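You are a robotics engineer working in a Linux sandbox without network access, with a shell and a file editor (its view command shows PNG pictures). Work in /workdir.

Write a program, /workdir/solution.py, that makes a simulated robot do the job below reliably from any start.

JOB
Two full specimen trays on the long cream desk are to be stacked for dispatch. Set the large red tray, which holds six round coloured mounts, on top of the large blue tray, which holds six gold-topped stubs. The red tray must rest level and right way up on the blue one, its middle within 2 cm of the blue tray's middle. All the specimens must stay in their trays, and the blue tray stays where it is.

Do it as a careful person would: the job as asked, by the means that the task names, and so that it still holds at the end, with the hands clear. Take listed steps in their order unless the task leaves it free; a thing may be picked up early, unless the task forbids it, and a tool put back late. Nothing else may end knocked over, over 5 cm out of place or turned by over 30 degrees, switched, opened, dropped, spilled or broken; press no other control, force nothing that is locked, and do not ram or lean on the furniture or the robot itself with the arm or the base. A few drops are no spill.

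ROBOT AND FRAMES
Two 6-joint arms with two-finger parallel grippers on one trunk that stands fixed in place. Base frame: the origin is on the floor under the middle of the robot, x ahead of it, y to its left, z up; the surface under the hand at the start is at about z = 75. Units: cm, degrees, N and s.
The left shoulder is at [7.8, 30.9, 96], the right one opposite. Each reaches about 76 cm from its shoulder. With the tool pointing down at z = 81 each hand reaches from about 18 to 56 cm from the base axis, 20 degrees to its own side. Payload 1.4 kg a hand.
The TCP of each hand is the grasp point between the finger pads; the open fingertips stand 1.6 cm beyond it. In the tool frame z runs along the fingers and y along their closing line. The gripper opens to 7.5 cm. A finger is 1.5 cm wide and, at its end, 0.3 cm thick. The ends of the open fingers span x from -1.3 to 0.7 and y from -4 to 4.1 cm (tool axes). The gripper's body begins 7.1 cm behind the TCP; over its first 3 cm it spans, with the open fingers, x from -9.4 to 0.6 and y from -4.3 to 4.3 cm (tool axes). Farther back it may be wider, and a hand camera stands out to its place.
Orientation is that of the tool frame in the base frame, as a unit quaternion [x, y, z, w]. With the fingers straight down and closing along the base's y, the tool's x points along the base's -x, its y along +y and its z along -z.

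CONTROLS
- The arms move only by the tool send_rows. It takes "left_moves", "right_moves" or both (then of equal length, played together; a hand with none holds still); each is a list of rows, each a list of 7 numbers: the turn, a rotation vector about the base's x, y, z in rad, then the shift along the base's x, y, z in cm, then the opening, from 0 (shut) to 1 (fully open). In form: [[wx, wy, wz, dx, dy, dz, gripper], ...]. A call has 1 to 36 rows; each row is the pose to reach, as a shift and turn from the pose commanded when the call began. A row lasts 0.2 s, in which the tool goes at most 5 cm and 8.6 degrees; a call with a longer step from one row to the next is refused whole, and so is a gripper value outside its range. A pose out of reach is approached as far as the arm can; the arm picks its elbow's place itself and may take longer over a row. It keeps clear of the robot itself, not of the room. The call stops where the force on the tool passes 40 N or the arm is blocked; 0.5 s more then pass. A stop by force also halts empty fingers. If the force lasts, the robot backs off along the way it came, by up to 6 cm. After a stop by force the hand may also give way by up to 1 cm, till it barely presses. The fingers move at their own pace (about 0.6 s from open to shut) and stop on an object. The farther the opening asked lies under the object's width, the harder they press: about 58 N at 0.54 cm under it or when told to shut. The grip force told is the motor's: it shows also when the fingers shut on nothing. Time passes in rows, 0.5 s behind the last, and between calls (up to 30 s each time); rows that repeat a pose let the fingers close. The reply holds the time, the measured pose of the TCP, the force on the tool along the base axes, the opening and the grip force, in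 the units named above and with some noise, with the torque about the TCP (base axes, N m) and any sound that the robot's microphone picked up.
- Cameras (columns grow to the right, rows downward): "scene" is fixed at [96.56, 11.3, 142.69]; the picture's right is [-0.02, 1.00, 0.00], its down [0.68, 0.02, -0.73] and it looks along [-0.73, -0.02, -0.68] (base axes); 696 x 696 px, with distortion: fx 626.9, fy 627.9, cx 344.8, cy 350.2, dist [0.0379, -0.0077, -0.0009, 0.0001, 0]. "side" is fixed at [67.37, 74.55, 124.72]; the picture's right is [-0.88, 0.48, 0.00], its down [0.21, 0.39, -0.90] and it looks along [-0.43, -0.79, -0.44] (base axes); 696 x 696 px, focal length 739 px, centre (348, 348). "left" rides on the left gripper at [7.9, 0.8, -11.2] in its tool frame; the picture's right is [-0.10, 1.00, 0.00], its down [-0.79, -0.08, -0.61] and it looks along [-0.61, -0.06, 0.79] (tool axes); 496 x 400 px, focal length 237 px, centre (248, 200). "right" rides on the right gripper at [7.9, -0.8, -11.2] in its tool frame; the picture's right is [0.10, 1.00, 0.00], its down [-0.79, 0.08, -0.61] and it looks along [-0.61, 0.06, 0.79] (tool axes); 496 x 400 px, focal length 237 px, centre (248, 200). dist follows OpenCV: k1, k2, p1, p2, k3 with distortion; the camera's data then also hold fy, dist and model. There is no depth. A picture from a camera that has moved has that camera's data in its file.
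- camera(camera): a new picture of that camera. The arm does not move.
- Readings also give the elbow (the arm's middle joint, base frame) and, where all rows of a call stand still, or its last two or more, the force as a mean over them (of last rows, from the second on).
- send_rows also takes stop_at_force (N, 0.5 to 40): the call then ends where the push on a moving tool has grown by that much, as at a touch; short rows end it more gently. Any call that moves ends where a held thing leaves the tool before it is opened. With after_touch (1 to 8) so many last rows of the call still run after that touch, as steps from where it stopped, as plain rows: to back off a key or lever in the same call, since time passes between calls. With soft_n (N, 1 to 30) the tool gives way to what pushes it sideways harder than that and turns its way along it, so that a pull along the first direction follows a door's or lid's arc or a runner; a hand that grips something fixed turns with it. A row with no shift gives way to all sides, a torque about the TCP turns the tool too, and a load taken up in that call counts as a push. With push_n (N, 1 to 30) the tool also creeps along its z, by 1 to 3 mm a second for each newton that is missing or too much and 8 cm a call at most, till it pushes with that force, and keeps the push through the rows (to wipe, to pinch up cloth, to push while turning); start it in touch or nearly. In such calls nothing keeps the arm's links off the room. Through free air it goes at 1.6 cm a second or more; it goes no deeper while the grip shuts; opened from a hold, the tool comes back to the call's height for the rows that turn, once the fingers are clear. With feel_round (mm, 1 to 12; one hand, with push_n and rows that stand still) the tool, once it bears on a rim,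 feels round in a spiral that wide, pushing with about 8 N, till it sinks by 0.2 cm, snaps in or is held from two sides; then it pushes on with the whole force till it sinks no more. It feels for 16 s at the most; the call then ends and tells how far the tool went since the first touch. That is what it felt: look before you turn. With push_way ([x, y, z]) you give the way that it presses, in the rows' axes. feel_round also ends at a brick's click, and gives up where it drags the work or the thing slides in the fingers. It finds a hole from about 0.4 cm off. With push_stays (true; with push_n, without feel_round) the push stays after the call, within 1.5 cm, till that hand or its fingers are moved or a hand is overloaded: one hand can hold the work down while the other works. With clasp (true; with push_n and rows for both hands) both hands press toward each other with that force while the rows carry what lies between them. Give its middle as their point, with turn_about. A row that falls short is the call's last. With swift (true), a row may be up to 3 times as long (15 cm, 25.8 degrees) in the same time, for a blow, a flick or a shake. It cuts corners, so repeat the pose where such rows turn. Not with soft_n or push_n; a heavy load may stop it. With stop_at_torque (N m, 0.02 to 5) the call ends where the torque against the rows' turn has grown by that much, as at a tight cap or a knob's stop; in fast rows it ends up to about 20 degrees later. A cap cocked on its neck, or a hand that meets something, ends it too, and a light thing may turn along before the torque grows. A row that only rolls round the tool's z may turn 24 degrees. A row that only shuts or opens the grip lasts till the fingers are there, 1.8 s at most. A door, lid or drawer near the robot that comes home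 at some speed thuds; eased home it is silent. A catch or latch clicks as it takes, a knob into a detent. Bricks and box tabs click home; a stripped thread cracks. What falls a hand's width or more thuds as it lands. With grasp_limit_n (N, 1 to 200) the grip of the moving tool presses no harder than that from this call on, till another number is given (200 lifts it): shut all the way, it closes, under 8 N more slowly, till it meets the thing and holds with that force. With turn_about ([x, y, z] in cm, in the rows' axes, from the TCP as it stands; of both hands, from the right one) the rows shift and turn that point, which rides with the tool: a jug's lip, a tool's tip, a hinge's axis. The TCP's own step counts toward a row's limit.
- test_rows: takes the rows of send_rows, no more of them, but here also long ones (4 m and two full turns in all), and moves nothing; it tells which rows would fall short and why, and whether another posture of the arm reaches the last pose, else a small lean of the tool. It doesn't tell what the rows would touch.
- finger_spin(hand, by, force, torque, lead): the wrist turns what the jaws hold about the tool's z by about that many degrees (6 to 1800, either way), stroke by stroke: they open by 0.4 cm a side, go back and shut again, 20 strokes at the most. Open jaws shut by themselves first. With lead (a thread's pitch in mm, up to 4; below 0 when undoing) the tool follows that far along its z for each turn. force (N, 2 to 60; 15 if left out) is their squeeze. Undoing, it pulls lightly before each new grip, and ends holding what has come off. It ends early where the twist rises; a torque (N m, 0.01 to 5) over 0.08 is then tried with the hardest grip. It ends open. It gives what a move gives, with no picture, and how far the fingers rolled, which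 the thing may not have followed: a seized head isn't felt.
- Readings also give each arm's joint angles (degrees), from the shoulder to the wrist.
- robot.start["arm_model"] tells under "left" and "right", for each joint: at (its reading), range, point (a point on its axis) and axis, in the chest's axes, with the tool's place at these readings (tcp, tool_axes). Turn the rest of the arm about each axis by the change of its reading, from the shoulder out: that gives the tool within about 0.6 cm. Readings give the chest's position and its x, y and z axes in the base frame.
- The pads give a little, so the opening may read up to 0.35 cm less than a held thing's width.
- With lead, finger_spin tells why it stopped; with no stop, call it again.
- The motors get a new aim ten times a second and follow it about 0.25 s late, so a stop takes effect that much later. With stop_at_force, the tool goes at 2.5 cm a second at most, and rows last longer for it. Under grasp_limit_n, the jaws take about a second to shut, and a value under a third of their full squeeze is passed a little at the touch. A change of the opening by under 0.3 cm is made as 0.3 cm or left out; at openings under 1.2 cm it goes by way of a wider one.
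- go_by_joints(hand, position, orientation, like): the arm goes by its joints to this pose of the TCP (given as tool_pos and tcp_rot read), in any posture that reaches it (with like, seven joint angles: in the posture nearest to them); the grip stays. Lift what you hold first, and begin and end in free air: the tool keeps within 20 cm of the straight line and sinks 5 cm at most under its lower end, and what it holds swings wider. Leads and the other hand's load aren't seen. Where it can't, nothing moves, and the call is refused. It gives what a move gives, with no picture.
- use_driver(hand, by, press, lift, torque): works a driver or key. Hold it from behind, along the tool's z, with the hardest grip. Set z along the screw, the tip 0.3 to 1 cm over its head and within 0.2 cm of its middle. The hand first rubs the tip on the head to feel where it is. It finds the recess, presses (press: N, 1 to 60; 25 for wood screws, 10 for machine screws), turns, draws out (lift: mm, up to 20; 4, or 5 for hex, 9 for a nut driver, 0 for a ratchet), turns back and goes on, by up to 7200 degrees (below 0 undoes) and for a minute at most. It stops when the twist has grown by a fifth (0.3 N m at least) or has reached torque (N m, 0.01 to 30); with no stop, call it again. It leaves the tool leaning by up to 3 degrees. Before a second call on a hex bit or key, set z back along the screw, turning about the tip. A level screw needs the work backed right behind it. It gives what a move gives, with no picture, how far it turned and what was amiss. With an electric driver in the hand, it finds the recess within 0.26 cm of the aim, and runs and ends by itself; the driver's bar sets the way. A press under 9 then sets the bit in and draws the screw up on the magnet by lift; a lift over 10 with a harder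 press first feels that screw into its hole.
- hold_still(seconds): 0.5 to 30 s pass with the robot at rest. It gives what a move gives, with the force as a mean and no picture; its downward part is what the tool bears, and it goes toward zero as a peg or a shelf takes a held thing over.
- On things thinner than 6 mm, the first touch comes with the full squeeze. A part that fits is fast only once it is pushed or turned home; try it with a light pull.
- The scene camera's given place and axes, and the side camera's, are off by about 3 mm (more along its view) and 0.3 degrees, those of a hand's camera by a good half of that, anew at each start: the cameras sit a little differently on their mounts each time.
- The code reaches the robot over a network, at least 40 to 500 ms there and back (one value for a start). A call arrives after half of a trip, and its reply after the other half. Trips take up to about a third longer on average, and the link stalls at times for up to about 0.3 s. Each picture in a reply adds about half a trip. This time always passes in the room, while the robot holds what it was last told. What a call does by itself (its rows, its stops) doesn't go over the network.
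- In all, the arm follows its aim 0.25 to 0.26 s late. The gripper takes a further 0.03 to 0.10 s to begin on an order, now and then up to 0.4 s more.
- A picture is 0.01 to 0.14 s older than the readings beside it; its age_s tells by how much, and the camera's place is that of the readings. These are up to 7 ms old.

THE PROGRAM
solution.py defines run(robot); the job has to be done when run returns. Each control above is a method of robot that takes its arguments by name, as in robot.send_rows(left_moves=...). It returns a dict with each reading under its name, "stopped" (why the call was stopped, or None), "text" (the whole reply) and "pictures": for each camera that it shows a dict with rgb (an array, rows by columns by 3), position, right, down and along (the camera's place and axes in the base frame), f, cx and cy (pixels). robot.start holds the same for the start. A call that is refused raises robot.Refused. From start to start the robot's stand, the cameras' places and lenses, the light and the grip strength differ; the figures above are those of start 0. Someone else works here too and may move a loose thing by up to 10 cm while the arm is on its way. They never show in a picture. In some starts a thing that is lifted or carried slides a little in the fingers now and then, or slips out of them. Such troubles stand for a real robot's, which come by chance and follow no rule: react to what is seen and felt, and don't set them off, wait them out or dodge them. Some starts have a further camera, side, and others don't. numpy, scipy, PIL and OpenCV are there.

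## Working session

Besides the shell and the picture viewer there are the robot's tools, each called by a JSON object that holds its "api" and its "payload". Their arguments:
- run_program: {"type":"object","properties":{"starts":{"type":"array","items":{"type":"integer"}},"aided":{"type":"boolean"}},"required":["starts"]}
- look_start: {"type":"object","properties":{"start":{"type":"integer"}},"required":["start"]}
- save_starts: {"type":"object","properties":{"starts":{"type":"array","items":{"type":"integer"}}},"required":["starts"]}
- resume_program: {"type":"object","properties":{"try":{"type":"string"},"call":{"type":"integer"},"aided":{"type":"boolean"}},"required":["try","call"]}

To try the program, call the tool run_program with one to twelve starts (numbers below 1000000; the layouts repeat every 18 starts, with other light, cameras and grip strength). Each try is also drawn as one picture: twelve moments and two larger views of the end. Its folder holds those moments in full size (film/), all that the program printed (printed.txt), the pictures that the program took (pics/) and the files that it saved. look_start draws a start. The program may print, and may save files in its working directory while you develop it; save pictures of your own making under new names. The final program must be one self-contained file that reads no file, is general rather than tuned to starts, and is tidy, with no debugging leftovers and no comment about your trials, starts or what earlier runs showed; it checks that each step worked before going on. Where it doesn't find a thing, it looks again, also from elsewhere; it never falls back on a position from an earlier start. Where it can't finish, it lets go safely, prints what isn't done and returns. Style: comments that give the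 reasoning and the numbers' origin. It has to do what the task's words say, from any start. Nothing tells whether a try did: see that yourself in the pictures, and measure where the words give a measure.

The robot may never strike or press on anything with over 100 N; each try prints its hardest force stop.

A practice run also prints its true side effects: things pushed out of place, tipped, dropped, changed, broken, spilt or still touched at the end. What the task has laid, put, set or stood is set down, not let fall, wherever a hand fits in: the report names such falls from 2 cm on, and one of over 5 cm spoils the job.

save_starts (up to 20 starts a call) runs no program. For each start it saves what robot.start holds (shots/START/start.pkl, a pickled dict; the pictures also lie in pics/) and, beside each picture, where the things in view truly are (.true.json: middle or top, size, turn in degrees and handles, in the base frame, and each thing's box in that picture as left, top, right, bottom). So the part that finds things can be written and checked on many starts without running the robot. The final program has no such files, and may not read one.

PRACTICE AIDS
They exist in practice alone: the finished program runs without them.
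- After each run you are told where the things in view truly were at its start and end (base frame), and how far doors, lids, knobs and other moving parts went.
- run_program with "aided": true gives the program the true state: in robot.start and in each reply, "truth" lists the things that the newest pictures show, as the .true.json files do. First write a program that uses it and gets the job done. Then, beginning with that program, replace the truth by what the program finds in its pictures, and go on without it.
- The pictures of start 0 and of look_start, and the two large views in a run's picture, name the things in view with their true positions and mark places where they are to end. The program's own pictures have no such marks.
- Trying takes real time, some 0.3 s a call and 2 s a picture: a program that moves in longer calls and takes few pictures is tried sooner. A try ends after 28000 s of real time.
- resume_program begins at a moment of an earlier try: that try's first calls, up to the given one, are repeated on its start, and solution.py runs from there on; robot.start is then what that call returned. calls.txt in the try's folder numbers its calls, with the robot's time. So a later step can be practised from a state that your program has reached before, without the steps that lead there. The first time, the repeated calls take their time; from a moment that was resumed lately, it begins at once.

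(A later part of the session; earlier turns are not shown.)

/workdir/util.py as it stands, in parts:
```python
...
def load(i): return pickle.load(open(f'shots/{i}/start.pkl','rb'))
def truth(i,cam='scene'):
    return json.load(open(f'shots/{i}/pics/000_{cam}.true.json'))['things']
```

View /workdir/pics/zoom.png

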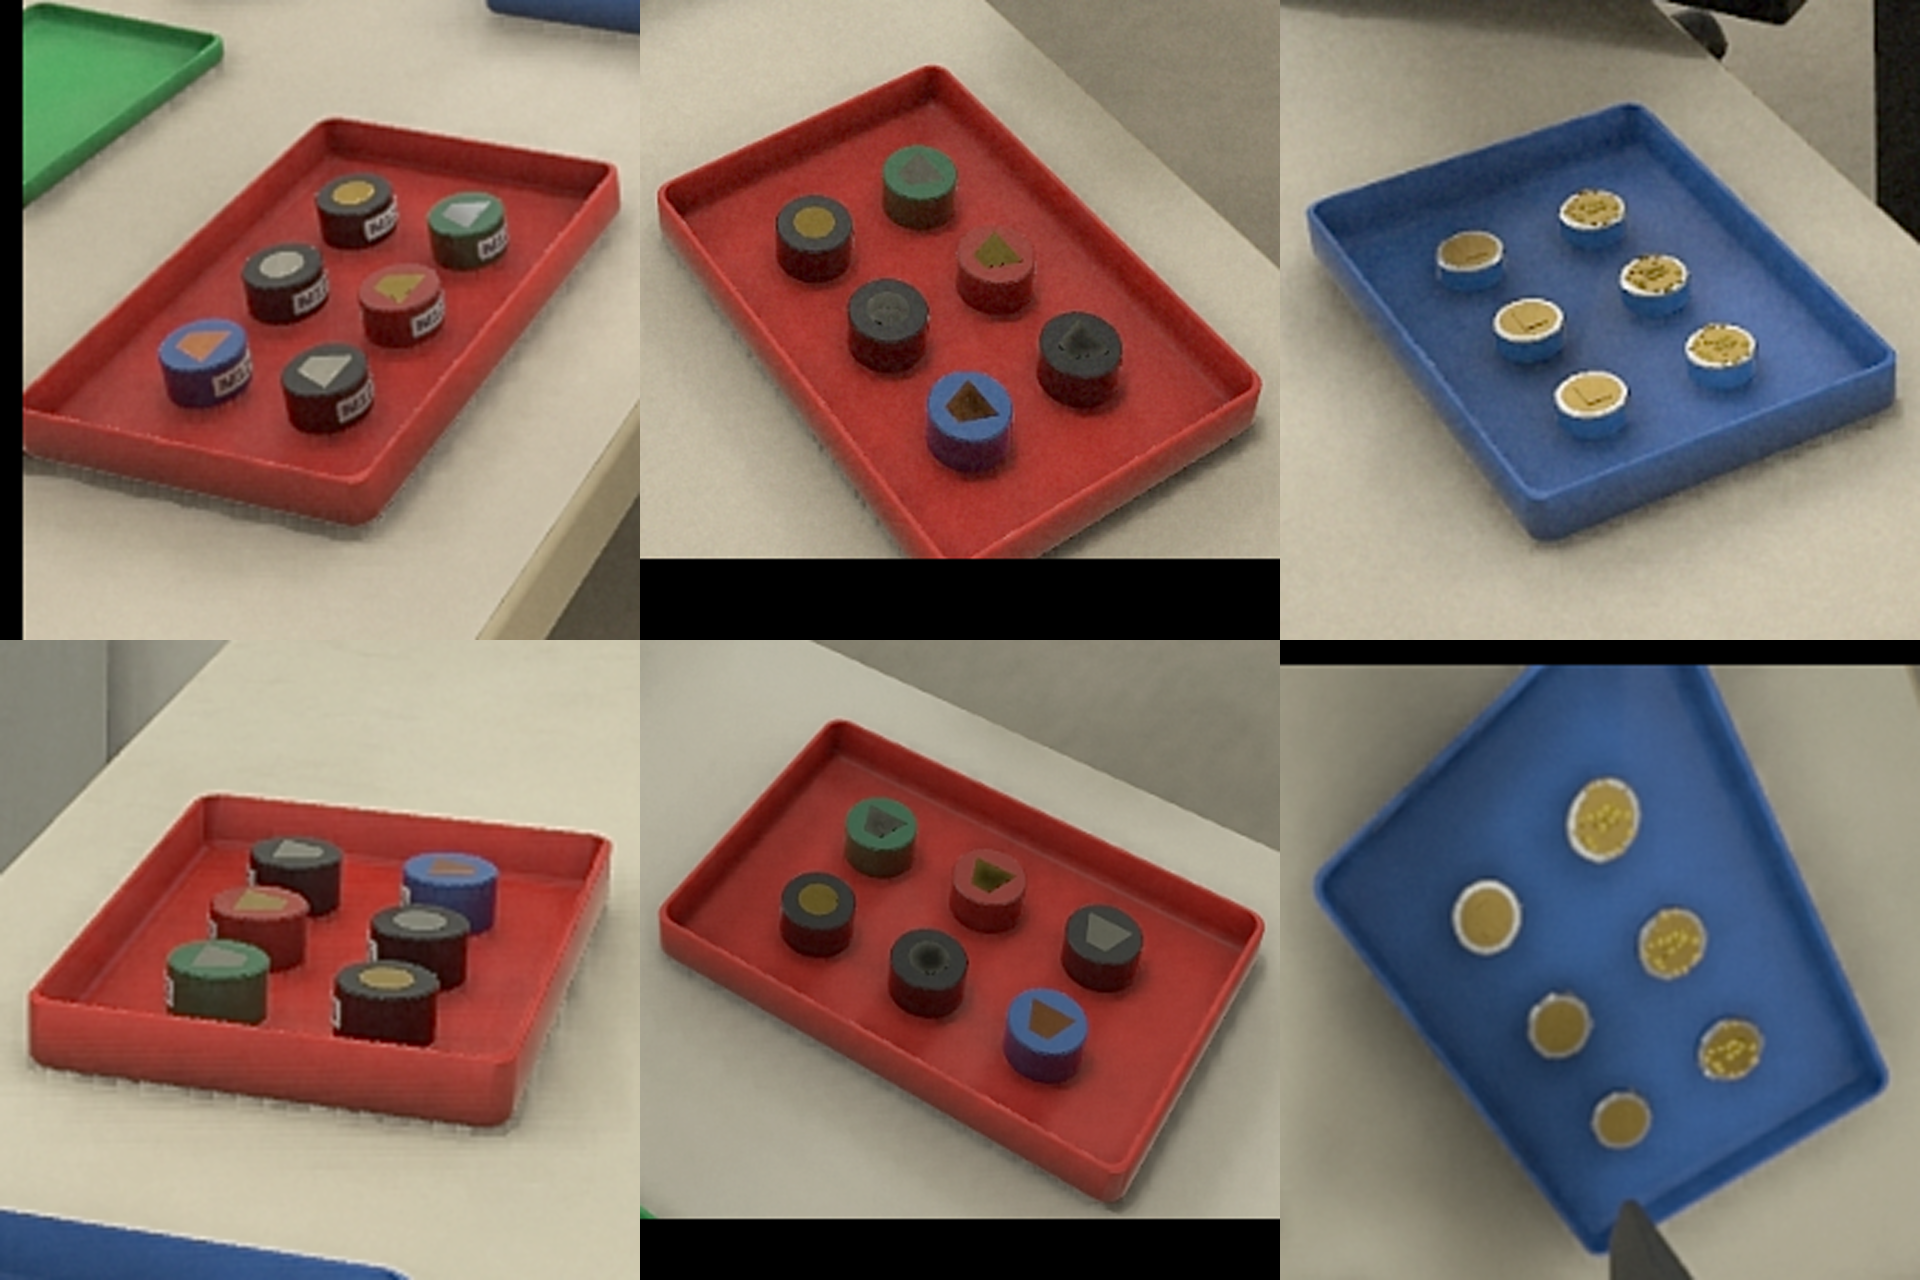

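View /workdir/pics/grid2.png

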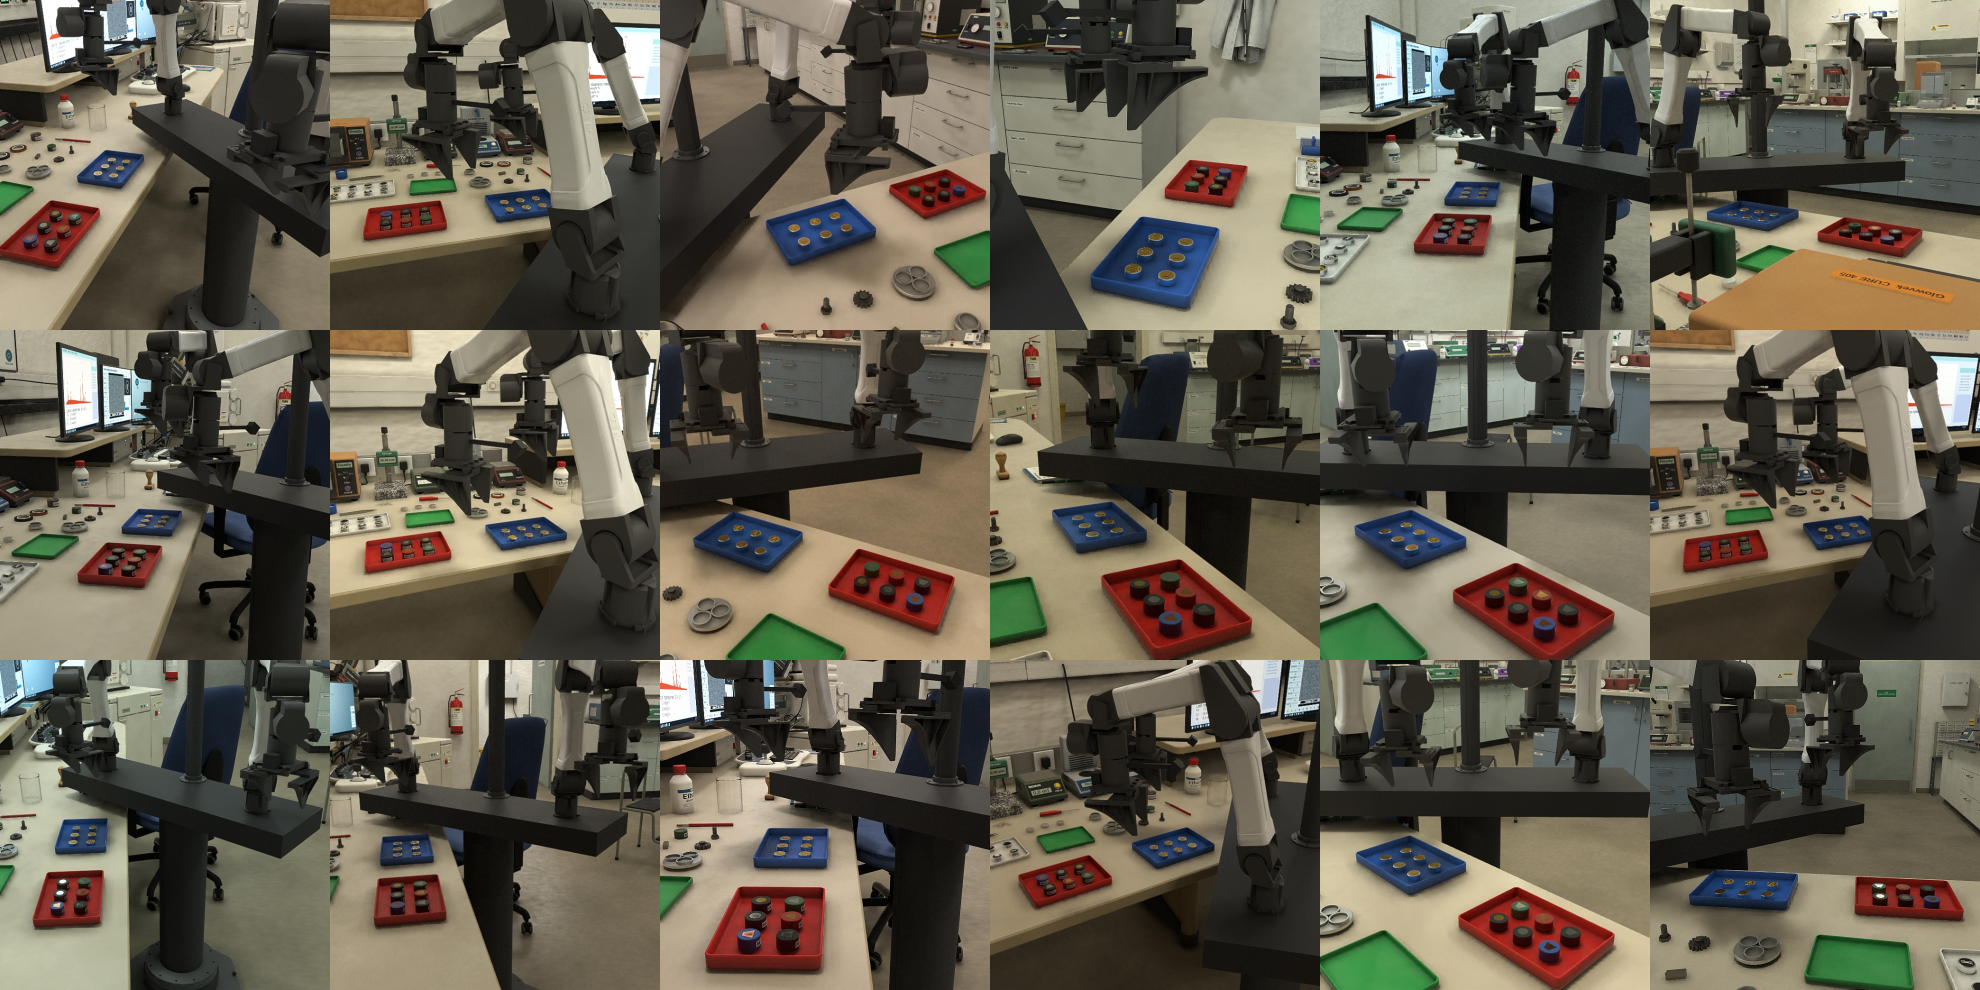

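```bash
cd /workdir; cat > kin.py <<'E'
import numpy as np
from scipy.spatial.transform import Rotation as Rot
def rot(v): return Rot.from_rotvec(v).as_matrix()
def rv(R): return Rot.from_matrix(R).as_rotvec()
class Chain:
    def __init__(s,start,side):
        m=start['arm_model'][side]; use=[i for i,a in enumerate(m['axis']) if np.linalg.norm(a)>.5]
        s.use=use
        C=np.array(start['chest axes']).T; c=np.array(start['chest position'])
        s.at=np.radians(m['at'])[use]; s.lim=np.radians(m['range'])[use]
        s.pt=np.array(m['point'])[use]@C.T+c; s.ax=np.array(m['axis'])[use]@C.T
        s.ax/=np.linalg.norm(s.ax,axis=1)[:,None]
        s.p=C@m['tcp']+c; s.R=Rot.from_matrix(C@np.array(m['tool_axes']).T).as_matrix()
    def fk(s,q):
        R=np.eye(3);t=np.zeros(3);P=[];A=[]
        Rs=rot(s.ax*(q-s.at)[:,None])
        for Rj,p,a in zip(Rs,s.pt,s.ax):
            P.append(R@p+t);A.append(R@a)
            t=t+R@(p-Rj@p);R=R@Rj
        tcp=R@s.p+t;A=np.array(A)
        return tcp,R@s.R,np.vstack([np.cross(A,tcp-np.array(P)).T,20*A.T])
    def ik(s,p,R,q):
        for _ in range(60):
            pp,RR,J=s.fk(q);e=np.r_[p-pp,20*rv(R@RR.T)]
            if np.linalg.norm(e)<.05: return q
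            d=np.linalg.solve(J.T@J+1.0*np.eye(6),J.T@e)
            q=np.clip(q+d*min(1,.4/np.abs(d).max()),*s.lim.T)
        return None
E
python3 -c "
from kin import *; from util import *
np.set_printoptions(precision=0,suppress=True,linewidth=200)
s=load(0)
u=np.array([1,1,0])/2**.5; v=np.array([-1,1,0])/2**.5
for red,blue in [((58,5.7),(34.6,-17.7)),((58,12.7),(34.6,-10.6)),((54.4,16.3),(31.1,-7.1))]:
  print('stand',red)
  for side in ['left','right']:
    ch=Chain(s,side)
    for nm,n,d in [('+v',v,7),('-v',-v,7),('-u',-u,10),('+u',u,10)]:
      for sg in (1,-1):
        for lean in (-20,0,20):
          y=sg*n; z=np.array([0,0,-1.]); x=np.cross(y,z); R=np.c_[x,y,z]@rot([0,np.radians(lean),0])
          out=[]
          for c,h in ((red,77.3),(red,86),(blue,80)):
            p=np.r_[c,h]+n*d; best=None
            for roll in (-1.5,0,1.5):
              q0=np.radians([0,30,90,60,90,0.]);q0[5]=roll; q0[0]=np.arctan2(p[1]-ch.pt[0][1],p[0]-6)*ch.ax[0][2]
              q=ch.ik(p,R,q0)
              if q is not None: best=q;break
            out.append(best)
          if all(o is not None for o in out): print('  ',side,nm,'x',np.round(x*10),lean,[np.degrees(o) for o in out])
"
cat > stab.py <<'E'
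import numpy as np
from scipy.spatial import ConvexHull
def margin(dx,dy,th,t=.3,com=(0,0)):
    g=np.mgrid[-10:10.01:.05,-7:7.01:.05].reshape(2,-1).T
    g=g[(abs(g[:,0])>=10-t)|(abs(g[:,1])>=7-t)]
    c,s=np.cos(th),np.sin(th);l=(g-[dx,dy])@np.array([[c,-s],[s,c]])
    l=l[(abs(l[:,0])<=10)&(abs(l[:,1])<=7)]
    e=ConvexHull(l).equations
    return -(e[:,:2]@com+e[:,2]).max()
for th in (0,1,2,3,4,6,8,12):
    print(th,[round(min(margin(a*r,b*r,np.radians(th)) for a,b in [(np.cos(k),np.sin(k)) for k in np.radians(np.arange(0,180,15))]),1) for r in (.2,.3,.4,.5,.7,1,1.5)])
E
python3 stab.py
```

```text
stand (58, 5.7)
   left +v x [-7. -7. -0.] -20 [array([ 24.,  61.,  59.,  53., 109.,  68.]), array([ 24.,  57.,  47.,  69., 109.,  68.]), array([ 63.,  61.,  52.,  73., 109., 109.])]
   left +v x [7. 7. 0.] 0 [array([  27.,   61.,   59.,   59.,   90., -108.]), array([  27.,   57.,   48.,   75.,   90., -108.]), array([ 66.,  62.,  51.,  66.,  90., -69.])]
   right -u x [ 7. -7.  0.] 20 [array([ 43.,  73.,  42.,  64., 110., -92.]), array([ 43.,  70.,  27.,  82., 110., -92.]), array([ 40.,   5., 154.,  19., 110., -95.])]
stand (58, 12.7)
   left +v x [-7. -7. -0.] -20 [array([ 16.,  54.,  73.,  43., 107.,  60.]), array([ 16.,  48.,  63.,  59., 107.,  60.]), array([ 58.,  45.,  83.,  57., 109., 104.])]
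   left +v x [-7. -7. -0.] 0 [array([10., 67., 48., 65., 90., 55.]), array([10., 65., 32., 83., 90., 55.]), array([51., 42., 89., 49., 90., 96.])]
   left +v x [7. 7. 0.] 0 [array([  19.,   54.,   73.,   53.,   90., -116.]), array([  19.,   48.,   64.,   68.,   90., -116.]), array([ 62.,  46.,  83.,  52.,  90., -73.])]
   left +v x [7. 7. 0.] 20 [array([  26.,   51.,   86.,   36.,  109., -110.]), array([  26.,   42.,   80.,   51.,  109., -110.]), array([ 69.,  55.,  72.,  62., 108., -65.])]
   left -u x [-7.  7.  0.] -20 [array([ 28.,  56.,  70.,  35.,  84., -16.]), array([ 28.,  50.,  61.,  50.,  84., -16.]), array([66., 57., 62., 43., 97., 20.])]
stand (54.4, 16.3)
   left +v x [-7. -7. -0.] -20 [array([ 13.,  45.,  90.,  34., 107.,  56.]), array([ 13.,  37.,  83.,  50., 107.,  56.]), array([ 60.,  36.,  99.,  51., 109., 106.])]
   left +v x [-7. -7. -0.] 0 [array([ 7., 55., 71., 53., 90., 52.]), array([ 7., 49., 62., 69., 90., 52.]), array([ 51.,  33., 105.,  42.,  90.,  96.])]
   left +v x [7. 7. 0.] 20 [array([  23.,   43.,  103.,   27.,  109., -113.]), array([  23.,   32.,   97.,   43.,  109., -113.]), array([ 71.,  46.,  89.,  54., 108., -62.])]
   left -u x [-7.  7.  0.] -20 [array([ 26.,  45.,  90.,  26.,  84., -18.]), array([ 26.,  38.,  82.,  42.,  84., -18.]), array([69., 46., 82., 34., 98., 22.])]
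   left -u x [-7.  7.  0.] 0 [array([ 28.,  65.,  52.,  63.,  90., -17.]), array([ 28.,  62.,  39.,  80.,  90., -17.]), array([66., 69., 39., 73., 90., 21.])]
0 [np.float64(6.8), np.float64(6.7), np.float64(6.6), np.float64(0.4), np.float64(0.5), np.float64(0.7), np.float64(0.8)]
1 [np.float64(6.8), np.float64(6.7), np.float64(6.6), np.float64(5.8), np.float64(0.5), np.float64(0.6), np.float64(0.9)]
2 [np.float64(6.8), np.float64(6.7), np.float64(6.6), np.float64(6.5), np.float64(3.5), np.float64(0.6), np.float64(0.8)]
3 [np.float64(6.8), np.float64(6.7), np.float64(6.6), np.float64(6.5), np.float64(5.4), np.float64(1.2), np.float64(0.8)]
4 [np.float64(6.8), np.float64(6.7), np.float64(6.6), np.float64(6.5), np.float64(6.3), np.float64(2.9), np.float64(0.8)]
6 [np.float64(6.8), np.float64(6.7), np.float64(6.6), np.float64(6.5), np.float64(6.3), np.float64(5.7), np.float64(1.6)]
8 [np.float64(6.8), np.float64(6.7), np.float64(6.6), np.float64(6.5), np.float64(6.3), np.float64(6.0), np.float64(2.9)]
12 [np.float64(6.8), np.float64(6.7), np.float64(6.6), np.float64(6.5), np.float64(6.3), np.float64(6.0), np.float64(5.5)]
```

```bash
cd /workdir; cat > vis.py <<'E'
import numpy as np, cv2
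from scipy.spatial.transform import Rotation
DESK_Z=75.0
LENGTH,WIDTH,HEIGHT,CORNER=20.0,14.0,2.2,0.9
def pose(position=(0,0,0),turn=(0,0,0)):
    T=np.eye(4); T[:3,3]=position
    turn=np.asarray(turn,float)
    T[:3,:3]=turn if turn.ndim==2 else Rotation.from_rotvec(turn).as_matrix()
    return T
inv=np.linalg.inv
def apply(T,P): return np.asarray(P)@T[:3,:3].T+T[:3,3]
def diff(A,B):
    return np.r_[Rotation.from_matrix(A[:3,:3]@B[:3,:3].T).as_rotvec(),A[:3,3]-B[:3,3]]
def moved(T,d):
    return pose(T[:3,3]+d[3:],Rotation.from_rotvec(d[:3]).as_matrix()@T[:3,:3])
def yaw(T): return np.arctan2(T[1,0],T[0,0])
def tilt(T): return np.degrees(np.arccos(min(1,T[2,2])))
def fmt(T):
    r=Rotation.from_matrix(T[:3,:3]).as_euler('ZYX',degrees=True)
    return '[%.2f %.2f %.2f | yaw %.1f p %.1f r %.1f]'%(*T[:3,3],*r)
def fd(d): return '[%.2f %.2f %.2f | %.1f %.1f %.1f deg]'%(*d[3:],*np.degrees(d[:3]))

def outline(step=0.4):
    P=[];N=[]
    a,b=LENGTH/2-CORNER,WIDTH/2-CORNER
    cs=[(a,b),(-a,b),(-a,-b),(a,-b)]
    for k in range(4):
        c,nx=np.array(cs[k]),np.array(cs[(k+1)%4])
        for t in np.radians(90*k+np.array([22.5,45,67.5])):
            n=np.array([np.cos(t),np.sin(t)]);P.append(c+CORNER*n);N.append(n)
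        t=np.radians(90*k+90);n=np.array([np.cos(t),np.sin(t)])
        for p in np.linspace(c,nx,int(np.linalg.norm(nx-c)/step)):
            P.append(p+CORNER*n);N.append(n)
    return np.c_[P,np.zeros(len(P))],np.c_[N,np.zeros(len(P))]
OUT,NRM=outline()

def colour_score(rgb,colour):
    r,g,b=np.moveaxis(rgb,-1,0)
    if colour=='red': return (r-np.maximum(g,b))/(r+12)-0.42
    return np.minimum((b-r)/(b+12)-0.30,(b-g)/(b+12)-0.10)

class View:
    def __init__(s,pic):
        s.rgb=pic['rgb'].astype(np.float32)
        s.soft=cv2.GaussianBlur(s.rgb,(0,0),0.7)
        R=np.c_[pic['right'],pic['down'],pic['along']]
        s.read=pose(pic['position'],Rotation.from_matrix(R).as_matrix())
        s.T=s.read.copy()
        s.f=np.array([pic['f'],pic.get('fy',pic['f'])]);s.c=np.array([pic['cx'],pic['cy']])-0.5
        s.dist=np.asarray(pic.get('dist',np.zeros(5)),float)
    def project(s,P):
        C=(P-s.T[:3,3])@s.T[:3,:3]
        z=np.where(C[...,2]>1,C[...,2],np.nan)
        x,y=C[...,0]/z,C[...,1]/z
        k1,k2,p1,p2,k3=s.dist; r2=np.minimum(x*x+y*y,1)
        k=1+r2*(k1+r2*(k2+r2*k3))
        uv=np.stack([x*k+2*p1*x*y+p2*(r2+2*x*x),y*k+p1*(r2+2*y*y)+2*p2*x*y],-1)*s.f+s.c
        return np.nan_to_num(uv,nan=-1e4).clip(-1e4,1e4)
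    def sample(s,uv):
        uv=uv.astype(np.float32)
        return cv2.remap(s.soft,uv[...,0],uv[...,1],cv2.INTER_LINEAR,borderMode=cv2.BORDER_CONSTANT,borderValue=(np.nan,)*3)
    def edges(s,tray,colour,reach):
        facing=np.sum(NRM*(apply(inv(tray),s.T[:3,3])-OUT),1)>0
        L=OUT+np.outer(~facing,[0,0,HEIGHT])
        W=apply(tray,L); uv=s.project(W)
        t=s.project(W+0.05*np.cross([0,0,1],NRM)@tray[:3,:3].T)-uv
        n=np.c_[t[:,1],-t[:,0]]*-1; n/=np.linalg.norm(n,axis=1)[:,None]+1e-9
        d=np.arange(-reach-4,reach+4.01,0.5)
        prof=s.sample(uv[:,None]+d[None,:,None]*n[:,None])
        sc=colour_score(prof,colour)
        ins,out=sc>0,sc<=0
        m=len(d)
        ok=ins[:,8:m-8]&out[:,9:m-7]&ins[:,5:m-11]&out[:,12:m-4]&out[:,16:]&np.isfinite(sc[:,:m-16])
        cost=np.where(ok,np.abs(d[8:m-8]),np.inf)
        i=np.flatnonzero(ok.any(1)); j=cost[i].argmin(1)+8
        win=prof[i[:,None],j[:,None]+np.arange(-8,9)]
        grad=np.diff(win,axis=1)
        way=win[:,13:16].mean(1)-win[:,2:5].mean(1)
        g=np.einsum('ijk,ik->ij',grad,way/np.linalg.norm(way,axis=1)[:,None])
        g=np.clip(g-0.5*g[:,3:13].max(1,keepdims=True),0,None); g[:,:2]=0; g[:,14:]=0
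        off=d[j]+0.5*(g@(np.arange(16)-7.5))/(g.sum(1)+1e-9)
        fg,bg=win[:,2:5].mean(1),win[:,13:16].mean(1)
        dark=(bg.max(1)<0.75*fg.max(1))&(colour_score(bg,'blue' if colour=='red' else 'red')<0)
        keep=~dark&np.isfinite(off)
        i,off=i[keep],off[keep]
        return L[i],uv[i]+off[:,None]*n[i],n[i]

def search(views,colour,z=DESK_Z+HEIGHT/2,cell=0.5):
    xs,ys=np.arange(5,95,cell),np.arange(-60,60,cell)
    G=np.stack([*np.meshgrid(xs,ys),np.full((len(ys),len(xs)),z)],-1)
    M=0
    for v in views:
        c=v.sample(v.project(G)); hit=colour_score(c,colour)>0
        if not hit.any(): continue
        bright=np.nanmax(np.nan_to_num(c),-1)>0.9*np.median(c[hit].max(-1))
        M=M+np.where(hit,1,np.where(bright,-1,0)).astype(np.float32)
    best=(0,None)
    if np.isscalar(M): return best
    k=np.arange(-16,16.01,cell);X,Y=np.meshgrid(k,k)
    for a in np.radians(np.arange(0,180,4)):
        u,w=np.abs(X*np.cos(a)+Y*np.sin(a))-LENGTH/2,np.abs(Y*np.cos(a)-X*np.sin(a))-WIDTH/2
        e=np.maximum(u,w)
        K=np.where(e<0,1,np.where((e>1)&(e<3),-0.3,0)).astype(np.float32)
        S=cv2.filter2D(M,-1,K,borderType=cv2.BORDER_CONSTANT)*cell*cell/(LENGTH*WIDTH)/len(views)
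        r,c=np.unravel_index(S.argmax(),S.shape)
        if S[r,c]>best[0]: best=(S[r,c],pose([xs[c],ys[r],z-HEIGHT/2],[0,0,a]))
    return best

class Body:
    def __init__(s,T,sig):
        s.T=T.copy(); s.T0=T.copy(); s.sig=np.r_[np.radians(sig[:3]),sig[3:]]

def fit(views,trays,reaches=(20,12,6,3,3)):
    bodies=list(views)+list(trays.values()); n=6*len(bodies)
    for reach in reaches:
        obs=[(a,len(views)+b,v.edges(t.T,c,reach)) for a,v in enumerate(views) for b,(c,t) in enumerate(trays.items())]
        for it in range(5):
            w0=np.concatenate([b.sig for b in bodies])**-2.
            H=np.diag(w0); g=w0*np.concatenate([diff(b.T,b.T0) for b in bodies])
            stats={}
            for a,b,(L,e,nr) in obs:
                if not len(L): continue
                v,t=bodies[a],bodies[b]; W=apply(t.T,L); uv=v.project(W)
                r=np.sum((uv-e)*nr,1)
                G=np.stack([np.sum((v.project(W+0.01*ax)-uv)*nr,1)/0.01 for ax in np.eye(3)],1)
                J=np.zeros((len(r),n))
                J[:,6*a:6*a+6]=-np.c_[np.cross(W-v.T[:3,3],G),G]
                J[:,6*b:6*b+6]=np.c_[np.cross(W-t.T[:3,3],G),G]
                w=1/(1+(r/(reach/4))**2)**2/1.5**2
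                H+=J.T@(J*w[:,None]); g+=J.T@(w*r)
                good=np.abs(r)<1
                stats[a,b-len(views)]=(int(good.sum()),len(r),round(float(np.sqrt(np.mean(r[good]**2))) if good.any() else 9,2),round(float(np.median(r)),2))
            d=-np.linalg.solve(H,g)
            for k,b in enumerate(bodies): b.T=moved(b.T,d[6*k:6*k+6])
    return stats,np.linalg.inv(H)
def setprior(v,deg,cm):
    v.T0=v.T.copy(); v.sig=np.r_[np.radians([deg]*3),[cm]*3]; return v
FLAT=[.05,.05,30,5,5,.03]
FREE=[10,10,30,5,5,3]
def draw(v,trays,scale=2):
    im=cv2.resize(v.rgb[...,::-1].astype(np.uint8),None,fx=scale,fy=scale,interpolation=cv2.INTER_CUBIC)
    for c,t in trays.items():
        T=t.T if hasattr(t,'sig') else t
        for h in (0,HEIGHT):
            for p in v.project(apply(T,OUT+[0,0,h])): cv2.circle(im,tuple(np.int32(np.round((p+.5)*scale-.5))),0,(0,255,255),-1)
        for p in v.edges(T,c,3)[1]: cv2.circle(im,tuple(np.int32(np.round((p+.5)*scale-.5))),1,(0,255,0),-1)
    return im
E
cat > t1.py <<'E'
from vis import *; from util import *
import time
for i in range(18):
    s=load(i); tr=sorted([x for x in truth(i) if x['name']=='spare tray'],key=lambda x:-x['centre'][0])
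    tt=dict(red=pose([*tr[0]['centre'][:2],75],[0,0,np.pi/4]),blue=pose([*tr[1]['centre'][:2],75],[0,0,np.pi/4]))
    for cams in (['scene'],['scene','side'],['scene','side','right']):
        t0=time.time()
        vs=[setprior(View(s['pictures'][c]),*((.3,.3) if c in('scene','side') else (5,1.5))) for c in cams]
        f={c:search(vs[:2],c) for c in tt}
        trays={c:Body(f[c][1],FLAT) for c in tt}
        st,C=fit(vs,trays)
        print(i,len(cams),[round(float(f[c][0]),2) for c in tt],*[fd(diff(trays[c].T,tt[c])) for c in tt],list(st.values()),round(time.time()-t0,1))
    print('      right cam err',fd(diff(vs[2].T,vs[2].read)))
    if i in (1,): cv2.imwrite('pics/d.png',np.hstack([draw(vs[0],trays)[592:],draw(vs[2],trays)]))
E
python3 t1.py
```

```text
0 1 [1.03, 0.92] [-1.33 -0.58 -0.01 | -0.0 -0.0 0.4 deg] [-1.56 -1.14 -0.00 | -0.0 0.0 0.6 deg] [(128, 131, 0.32, 0.24), (138, 139, 0.25, 0.04)] 0.3
0 2 [0.94, 0.84] [-0.55 -1.35 -0.01 | 0.0 0.0 0.0 deg] [-0.95 -1.87 0.00 | -0.0 0.0 0.1 deg] [(127, 130, 0.51, 0.34), (139, 139, 0.32, 0.07), (157, 157, 0.42, 0.27), (162, 162, 0.19, 0.09)] 0.3
0 3 [0.94, 0.84] [-0.48 -1.34 -0.01 | 0.0 0.0 0.1 deg] [-0.89 -1.87 -0.00 | -0.0 0.0 0.1 deg] [(125, 131, 0.52, 0.3), (139, 139, 0.33, 0.06), (157, 157, 0.41, 0.28), (162, 162, 0.18, 0.07), (95, 95, 0.13, 0.07), (151, 152, 0.18, 0.02)] 0.4
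      right cam err [-1.99 -1.51 -0.10 | 0.8 -4.2 -2.5 deg]
1 1 [0.97, 0.93] [-1.69 0.40 -0.00 | -0.0 -0.0 0.0 deg] [-2.16 -0.19 -0.00 | -0.0 0.0 0.1 deg] [(113, 117, 0.21, 0.1), (133, 145, 0.33, 0.2)] 0.2
1 2 [0.89, 0.78] [0.40 -0.70 0.01 | 0.0 0.0 0.1 deg] [0.33 -0.92 -0.00 | 0.0 0.0 -0.0 deg] [(83, 83, 0.15, -0.05), (82, 98, 0.14, 0.06), (162, 162, 0.28, 0.25), (96, 103, 0.32, 0.27)] 0.3
1 3 [0.89, 0.78] [0.17 -0.88 0.01 | 0.0 0.0 0.1 deg] [-0.05 -1.24 -0.01 | 0.0 0.0 0.1 deg] [(83, 83, 0.18, -0.05), (83, 108, 0.15, 0.11), (162, 162, 0.29, 0.26), (101, 103, 0.3, 0.21), (86, 86, 0.34, 0.09), (136, 137, 0.28, 0.03)] 0.3
      right cam err [0.60 -1.53 0.76 | -2.9 3.1 1.5 deg]
2 1 [1.0, 0.9] [-1.89 0.20 -0.01 | -0.0 -0.0 0.2 deg] [-2.36 -0.32 -0.00 | -0.0 0.0 0.4 deg] [(120, 124, 0.37, 0.24), (132, 134, 0.31, 0.02)] 0.2
2 2 [0.94, 0.89] [-1.34 1.34 -0.01 | -0.0 0.0 0.2 deg] [-1.70 0.95 -0.01 | 0.0 -0.0 0.2 deg] [(118, 126, 0.34, 0.22), (120, 128, 0.42, 0.24), (162, 162, 0.31, 0.22), (152, 157, 0.25, 0.04)] 0.3
2 3 [0.94, 0.89] [-1.25 1.32 -0.00 | -0.0 0.0 0.2 deg] [-1.64 0.90 -0.01 | 0.0 -0.0 0.2 deg] [(117, 126, 0.34, 0.22), (124, 132, 0.42, 0.23), (162, 162, 0.28, 0.2), (152, 157, 0.24, 0.05), (107, 107, 0.19, 0.09), (96, 96, 0.19, 0.02)] 0.3
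      right cam err [-2.32 1.05 -0.81 | 1.3 -4.2 0.7 deg]
3 1 [1.01, 0.98] [-0.76 1.06 0.00 | 0.0 -0.0 0.1 deg] [-1.34 0.41 -0.00 | -0.0 -0.0 0.2 deg] [(127, 154, 0.21, -0.02), (139, 143, 0.2, 0.06)] 0.2
3 2 [0.93, 0.95] [0.10 1.62 -0.00 | 0.0 -0.0 0.2 deg] [-0.21 1.08 0.00 | -0.0 -0.0 0.2 deg] [(126, 149, 0.23, -0.04), (128, 140, 0.34, 0.28), (120, 155, 0.14, 0.04), (119, 150, 0.21, 0.1)] 0.3
3 3 [0.93, 0.95] [0.10 1.57 -0.01 | 0.0 -0.0 0.2 deg] [-0.21 1.02 0.00 | -0.0 -0.0 0.2 deg] [(127, 152, 0.24, -0.04), (128, 140, 0.34, 0.29), (120, 153, 0.15, 0.04), (119, 140, 0.22, 0.08), (71, 71, 0.19, 0.08), (159, 161, 0.33, 0.1)] 0.3
      right cam err [-0.33 1.58 0.44 | -0.5 0.8 -1.8 deg]
4 1 [1.02, 0.96] [-0.85 0.91 -0.00 | -0.0 -0.0 -0.4 deg] [-1.37 0.66 -0.00 | -0.0 -0.0 -0.4 deg] [(129, 162, 0.19, 0.02), (136, 144, 0.23, 0.08)] 0.3
4 2 [0.84, 0.85] [-1.36 -0.18 -0.02 | 0.0 -0.0 -0.2 deg] [-1.90 -0.60 0.01 | 0.0 -0.0 -0.3 deg] [(131, 162, 0.3, 0.14), (142, 148, 0.29, 0.02), (116, 159, 0.25, 0.25), (131, 162, 0.34, 0.2)] 0.3
4 3 [0.84, 0.85] [-1.23 0.04 -0.01 | 0.0 -0.0 -0.2 deg] [-1.74 -0.37 0.01 | 0.0 -0.0 -0.2 deg] [(130, 162, 0.26, 0.1), (141, 145, 0.25, 0.04), (114, 159, 0.3, 0.34), (116, 161, 0.19, 0.16), (66, 66, 0.13, 0.03), (156, 157, 0.26, 0.06)] 0.4
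      right cam err [-1.33 -1.13 1.08 | -1.5 4.1 -1.5 deg]
5 1 [1.02, 0.89] [-1.33 -0.24 -0.00 | -0.0 0.0 -0.1 deg] [-2.00 -0.76 -0.00 | 0.0 -0.0 -0.2 deg] [(126, 130, 0.22, 0.07), (142, 144, 0.22, 0.05)] 0.2
5 2 [0.88, 0.8] [-1.88 0.29 -0.00 | -0.0 -0.0 -0.3 deg] [-2.62 -0.13 0.00 | 0.0 -0.0 -0.3 deg] [(126, 131, 0.23, 0.04), (143, 145, 0.24, 0.04), (142, 143, 0.3, 0.18), (80, 80, 0.28, 0.09)] 0.3
5 3 [0.88, 0.8] [-1.72 0.33 -0.01 | -0.0 -0.0 -0.2 deg] [-2.37 -0.05 0.00 | 0.0 -0.0 -0.2 deg] [(126, 130, 0.23, 0.06), (137, 140, 0.26, 0.11), (137, 141, 0.29, 0.2), (80, 80, 0.28, 0.1), (68, 68, 0.17, 0.09), (160, 162, 0.37, 0.03)] 0.3
      right cam err [-2.34 -0.30 0.12 | -1.2 -0.1 1.5 deg]
6 1 [1.0, 0.96] [-1.44 0.53 -0.00 | -0.0 -0.0 0.1 deg] [-1.79 0.12 -0.00 | 0.0 0.0 0.2 deg] [(128, 132, 0.2, 0.1), (157, 160, 0.26, 0.05)] 0.2
6 2 [0.83, 0.8] [-1.17 0.04 -0.01 | 0.0 -0.0 -0.0 deg] [-1.64 -0.35 0.00 | 0.0 -0.0 0.0 deg] [(128, 133, 0.26, 0.19), (155, 158, 0.27, 0.05), (113, 116, 0.29, 0.13), (114, 114, 0.17, 0.07)] 0.3
6 3 [0.83, 0.8] [-1.09 0.05 -0.01 | 0.0 -0.0 -0.0 deg] [-1.53 -0.35 0.01 | 0.0 -0.0 0.0 deg] [(128, 133, 0.26, 0.19), (156, 159, 0.26, 0.07), (113, 116, 0.3, 0.12), (114, 114, 0.17, 0.07), (80, 80, 0.18, 0.06), (158, 160, 0.32, 0.03)] 0.3
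      right cam err [-2.35 -0.22 0.34 | 0.5 -2.0 -0.6 deg]
7 1 [0.99, 0.91] [-1.64 0.45 -0.01 | -0.0 -0.0 -0.2 deg] [-2.19 -0.02 0.00 | -0.0 0.0 -0.0 deg] [(122, 127, 0.36, 0.13), (141, 154, 0.3, 0.05)] 0.3
7 2 [0.9, 0.82] [-0.26 -0.92 -0.00 | 0.0 0.0 0.1 deg] [-0.61 -1.47 0.00 | 0.0 -0.0 0.2 deg] [(83, 127, 0.2, 0.18), (116, 143, 0.19, 0.09), (157, 162, 0.37, 0.21), (135, 135, 0.28, 0.23)] 0.3
7 3 [0.9, 0.82] [-0.18 -0.90 -0.00 | 0.0 0.0 0.1 deg] [-0.54 -1.43 0.00 | 0.0 -0.0 0.1 deg] [(81, 127, 0.15, 0.17), (116, 144, 0.21, 0.11), (161, 162, 0.39, 0.2), (135, 135, 0.27, 0.22), (79, 79, 0.1, 0.0), (147, 155, 0.27, 0.02)] 0.3
      right cam err [-0.49 -1.30 0.58 | -1.4 1.4 -3.1 deg]
8 1 [1.02, 0.88] [-0.77 -0.02 0.00 | 0.0 -0.0 -0.3 deg] [-1.37 -0.19 -0.00 | -0.0 -0.0 -0.1 deg] [(124, 132, 0.14, -0.02), (126, 126, 0.27, 0.09)] 0.2
8 2 [1.0, 0.88] [-1.03 0.25 0.01 | -0.0 -0.0 -0.2 deg] [-1.73 -0.04 -0.01 | -0.0 0.0 -0.2 deg] [(124, 132, 0.15, -0.06), (126, 126, 0.26, 0.07), (130, 136, 0.28, 0.14), (125, 126, 0.26, 0.01)] 0.3
8 3 [1.0, 0.88] [-0.97 0.30 0.01 | -0.0 -0.0 -0.2 deg] [-1.63 0.03 -0.01 | -0.0 0.0 -0.3 deg] [(124, 132, 0.15, -0.06), (126, 126, 0.28, 0.07), (130, 136, 0.27, 0.16), (125, 126, 0.26, 0.04), (79, 79, 0.11, 0.01), (145, 145, 0.25, 0.0)] 0.3
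      right cam err [-1.66 -0.82 0.62 | -0.4 0.2 2.3 deg]
9 1 [0.99, 0.96] [-0.98 0.88 -0.00 | -0.0 -0.0 -0.1 deg] [-1.74 0.39 -0.00 | -0.0 -0.0 -0.0 deg] [(128, 162, 0.23, -0.03), (132, 136, 0.26, 0.08)] 0.3
9 2 [0.96, 0.89] [-1.32 0.21 -0.00 | -0.0 -0.0 0.1 deg] [-2.04 -0.29 -0.00 | -0.0 0.0 0.0 deg] [(128, 162, 0.25, -0.01), (131, 137, 0.27, 0.1), (96, 101, 0.28, 0.14), (82, 82, 0.17, -0.02)] 0.3
9 3 [0.96, 0.89] [-1.24 0.22 -0.01 | -0.0 -0.0 0.1 deg] [-1.90 -0.25 -0.00 | -0.0 -0.0 0.0 deg] [(128, 162, 0.26, -0.0), (131, 136, 0.28, 0.14), (96, 101, 0.29, 0.15), (82, 82, 0.17, -0.01), (56, 62, 0.33, 0.08), (131, 162, 0.25, 0.05)] 0.4
      right cam err [-2.07 -0.08 0.40 | -2.2 -1.1 1.3 deg]
10 1 [0.9, 0.93] [-1.52 1.36 0.00 | -0.0 -0.0 -0.2 deg] [-1.92 1.01 -0.00 | -0.0 -0.0 -0.1 deg] [(130, 162, 0.18, 0.01), (147, 148, 0.3, 0.08)] 0.3
10 2 [0.9, 0.9] [-1.57 0.72 -0.00 | -0.0 0.0 -0.2 deg] [-2.15 0.25 -0.01 | -0.0 0.0 -0.1 deg] [(131, 162, 0.31, 0.09), (149, 155, 0.3, 0.1), (140, 144, 0.24, 0.01), (143, 143, 0.28, 0.09)] 0.3
10 3 [0.9, 0.9] [-1.51 0.73 -0.01 | -0.0 -0.0 -0.2 deg] [-2.02 0.31 0.00 | 0.0 -0.0 -0.2 deg] [(151, 162, 0.45, 0.09), (148, 151, 0.32, 0.13), (140, 143, 0.25, 0.02), (143, 143, 0.31, 0.14), (77, 77, 0.13, -0.03), (129, 129, 0.22, -0.02)] 0.4
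      right cam err [-1.47 -0.68 0.65 | 0.8 2.6 1.5 deg]
11 1 [1.03, 0.89] [-1.82 2.68 -0.00 | -0.0 -0.0 0.3 deg] [-2.03 2.22 0.00 | -0.0 -0.0 0.4 deg] [(162, 162, 0.21, 0.12), (156, 156, 0.3, 0.08)] 0.3
11 2 [0.92, 0.74] [0.89 -0.32 -0.00 | 0.0 0.0 0.3 deg] [0.65 -0.07 0.00 | 0.0 -0.0 0.2 deg] [(92, 162, 0.37, 0.54), (110, 156, 0.36, 0.38), (159, 162, 0.39, 0.22), (61, 81, 0.17, 0.07)] 0.3
11 3 [0.92, 0.74] [0.74 -0.55 -0.00 | 0.0 0.0 0.0 deg] [0.47 -0.49 0.00 | 0.0 -0.0 -0.2 deg] [(82, 156, 0.26, 0.42), (109, 155, 0.47, 0.51), (160, 162, 0.35, 0.17), (71, 88, 0.38, 0.15), (57, 71, 0.19, 0.03), (135, 135, 0.18, 0.02)] 0.3
      right cam err [0.80 -0.61 0.46 | -0.9 1.1 -0.3 deg]
12 1 [1.02, 0.92] [-1.57 0.19 -0.00 | -0.0 -0.0 0.1 deg] [-1.96 -0.38 -0.00 | -0.0 0.0 0.2 deg] [(130, 133, 0.31, 0.17), (162, 162, 0.29, 0.05)] 0.3
12 2 [0.94, 0.88] [-1.50 -0.57 -0.01 | 0.0 -0.0 -0.1 deg] [-2.13 -1.09 -0.00 | -0.0 0.0 -0.2 deg] [(125, 135, 0.36, 0.2), (160, 162, 0.34, -0.08), (155, 155, 0.28, 0.2), (154, 157, 0.18, 0.01)] 0.3
12 3 [0.94, 0.88] [-1.38 -0.55 -0.01 | 0.0 -0.0 -0.1 deg] [-1.95 -1.03 0.01 | -0.0 0.0 -0.1 deg] [(124, 133, 0.36, 0.21), (161, 162, 0.33, -0.05), (155, 155, 0.29, 0.22), (155, 158, 0.19, 0.04), (73, 73, 0.18, 0.04), (160, 161, 0.32, -0.01)] 0.3
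      right cam err [-2.65 -1.09 -0.04 | 1.8 -2.0 1.0 deg]
13 1 [1.03, 0.92] [-1.10 -0.21 -0.01 | -0.0 -0.0 -0.2 deg] [-1.66 -0.48 -0.00 | 0.0 0.0 -0.1 deg] [(128, 130, 0.23, 0.16), (151, 152, 0.17, 0.03)] 0.3
13 2 [0.9, 0.82] [-1.27 -0.60 -0.01 | 0.0 -0.0 -0.2 deg] [-1.86 -0.88 0.01 | 0.0 -0.0 -0.2 deg] [(128, 130, 0.24, 0.17), (152, 153, 0.19, -0.03), (161, 162, 0.32, 0.2), (132, 138, 0.27, -0.0)] 0.3
13 3 [0.9, 0.82] [-1.25 -0.50 -0.01 | 0.0 -0.0 -0.2 deg] [-1.84 -0.77 0.01 | 0.0 -0.0 -0.2 deg] [(128, 130, 0.24, 0.18), (152, 153, 0.19, -0.01), (161, 162, 0.32, 0.2), (131, 137, 0.27, 0.02), (68, 68, 0.15, 0.02), (135, 137, 0.23, 0.01)] 0.3
      right cam err [-1.22 -2.15 0.38 | 0.5 2.2 3.2 deg]
14 1 [1.02, 0.92] [-1.44 -0.90 -0.00 | 0.0 -0.0 0.1 deg] [-1.87 -1.39 -0.00 | 0.0 -0.0 0.0 deg] [(136, 145, 0.33, 0.02), (158, 161, 0.27, 0.06)] 0.3
14 2 [0.93, 0.84] [-0.91 -0.77 -0.02 | 0.0 -0.0 0.0 deg] [-1.29 -1.24 0.01 | 0.0 -0.0 -0.0 deg] [(128, 143, 0.26, -0.03), (161, 161, 0.34, 0.16), (115, 116, 0.39, 0.09), (138, 138, 0.29, -0.04)] 0.3
14 3 [0.93, 0.84] [-0.88 -0.77 -0.01 | 0.0 -0.0 0.0 deg] [-1.30 -1.28 0.00 | 0.0 -0.0 0.0 deg] [(128, 145, 0.27, -0.07), (159, 161, 0.31, 0.13), (115, 116, 0.4, 0.11), (140, 140, 0.32, -0.05), (96, 96, 0.24, 0.1), (130, 131, 0.24, 0.05)] 0.4
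      right cam err [-1.47 -1.19 0.20 | 0.2 -0.8 -1.0 deg]
15 1 [0.97, 0.94] [-1.19 0.54 -0.00 | -0.0 0.0 -0.0 deg] [-1.65 0.28 -0.00 | -0.0 -0.0 -0.0 deg] [(112, 115, 0.19, 0.05), (116, 119, 0.34, 0.17)] 0.3
15 2 [0.87, 0.81] [0.40 -0.34 -0.00 | 0.0 0.0 -0.1 deg] [0.30 -0.28 -0.00 | 0.0 0.0 -0.1 deg] [(82, 115, 0.14, 0.05), (81, 104, 0.14, 0.06), (83, 148, 0.17, 0.21), (80, 110, 0.12, 0.07)] 0.3
15 3 [0.87, 0.81] [-0.07 -0.60 0.01 | -0.0 0.0 0.1 deg] [-0.34 -0.80 -0.01 | 0.0 -0.0 0.1 deg] [(83, 115, 0.21, 0.08), (81, 103, 0.16, 0.08), (83, 145, 0.21, 0.17), (81, 102, 0.17, 0.03), (110, 110, 0.26, 0.16), (108, 110, 0.23, 0.06)] 0.4
      right cam err [-0.29 -1.01 0.02 | -1.6 -0.2 1.9 deg]
16 1 [1.04, 0.91] [0.27 2.82 -0.00 | -0.0 -0.0 -0.5 deg] [-0.09 2.57 -0.00 | -0.0 -0.0 -0.4 deg] [(160, 162, 0.43, 0.21), (122, 155, 0.37, 0.2)] 0.3
16 2 [0.96, 0.89] [-1.26 1.42 -0.01 | -0.0 -0.0 -0.2 deg] [-1.45 1.26 -0.00 | -0.0 0.0 -0.0 deg] [(154, 162, 0.59, 0.56), (116, 155, 0.27, 0.16), (127, 141, 0.21, 0.12), (81, 81, 0.19, -0.01)] 0.3
16 3 [0.96, 0.89] [-1.24 1.34 -0.01 | -0.0 -0.0 -0.1 deg] [-1.42 1.14 -0.00 | 0.0 0.0 0.0 deg] [(156, 162, 0.58, 0.55), (114, 155, 0.24, 0.16), (129, 142, 0.22, 0.13), (81, 81, 0.19, -0.02), (54, 65, 0.23, 0.07), (160, 162, 0.29, 0.08)] 0.3
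      right cam err [-1.52 1.69 0.16 | 0.7 0.3 -4.4 deg]
17 1 [1.03, 0.93] [-0.94 -0.96 -0.00 | 0.0 0.0 0.0 deg] [-1.48 -1.35 -0.00 | 0.0 -0.0 -0.1 deg] [(127, 131, 0.15, 0.03), (159, 159, 0.23, 0.08)] 0.3
17 2 [0.9, 0.9] [-1.03 -0.06 -0.00 | -0.0 -0.0 -0.2 deg] [-1.58 -0.24 -0.00 | 0.0 -0.0 -0.4 deg] [(127, 131, 0.16, 0.05), (155, 157, 0.36, 0.22), (157, 162, 0.38, 0.01), (108, 111, 0.32, 0.1)] 0.3
17 3 [0.9, 0.9] [-0.99 -0.07 -0.00 | -0.0 -0.0 -0.2 deg] [-1.54 -0.26 -0.00 | 0.0 -0.0 -0.3 deg] [(127, 130, 0.16, 0.05), (155, 157, 0.36, 0.21), (155, 162, 0.38, 0.01), (107, 111, 0.31, 0.13), (146, 146, 0.11, 0.03), (105, 106, 0.19, 0.03)] 0.3
      right cam err [-1.88 0.05 0.56 | -0.3 0.9 -5.0 deg]
```

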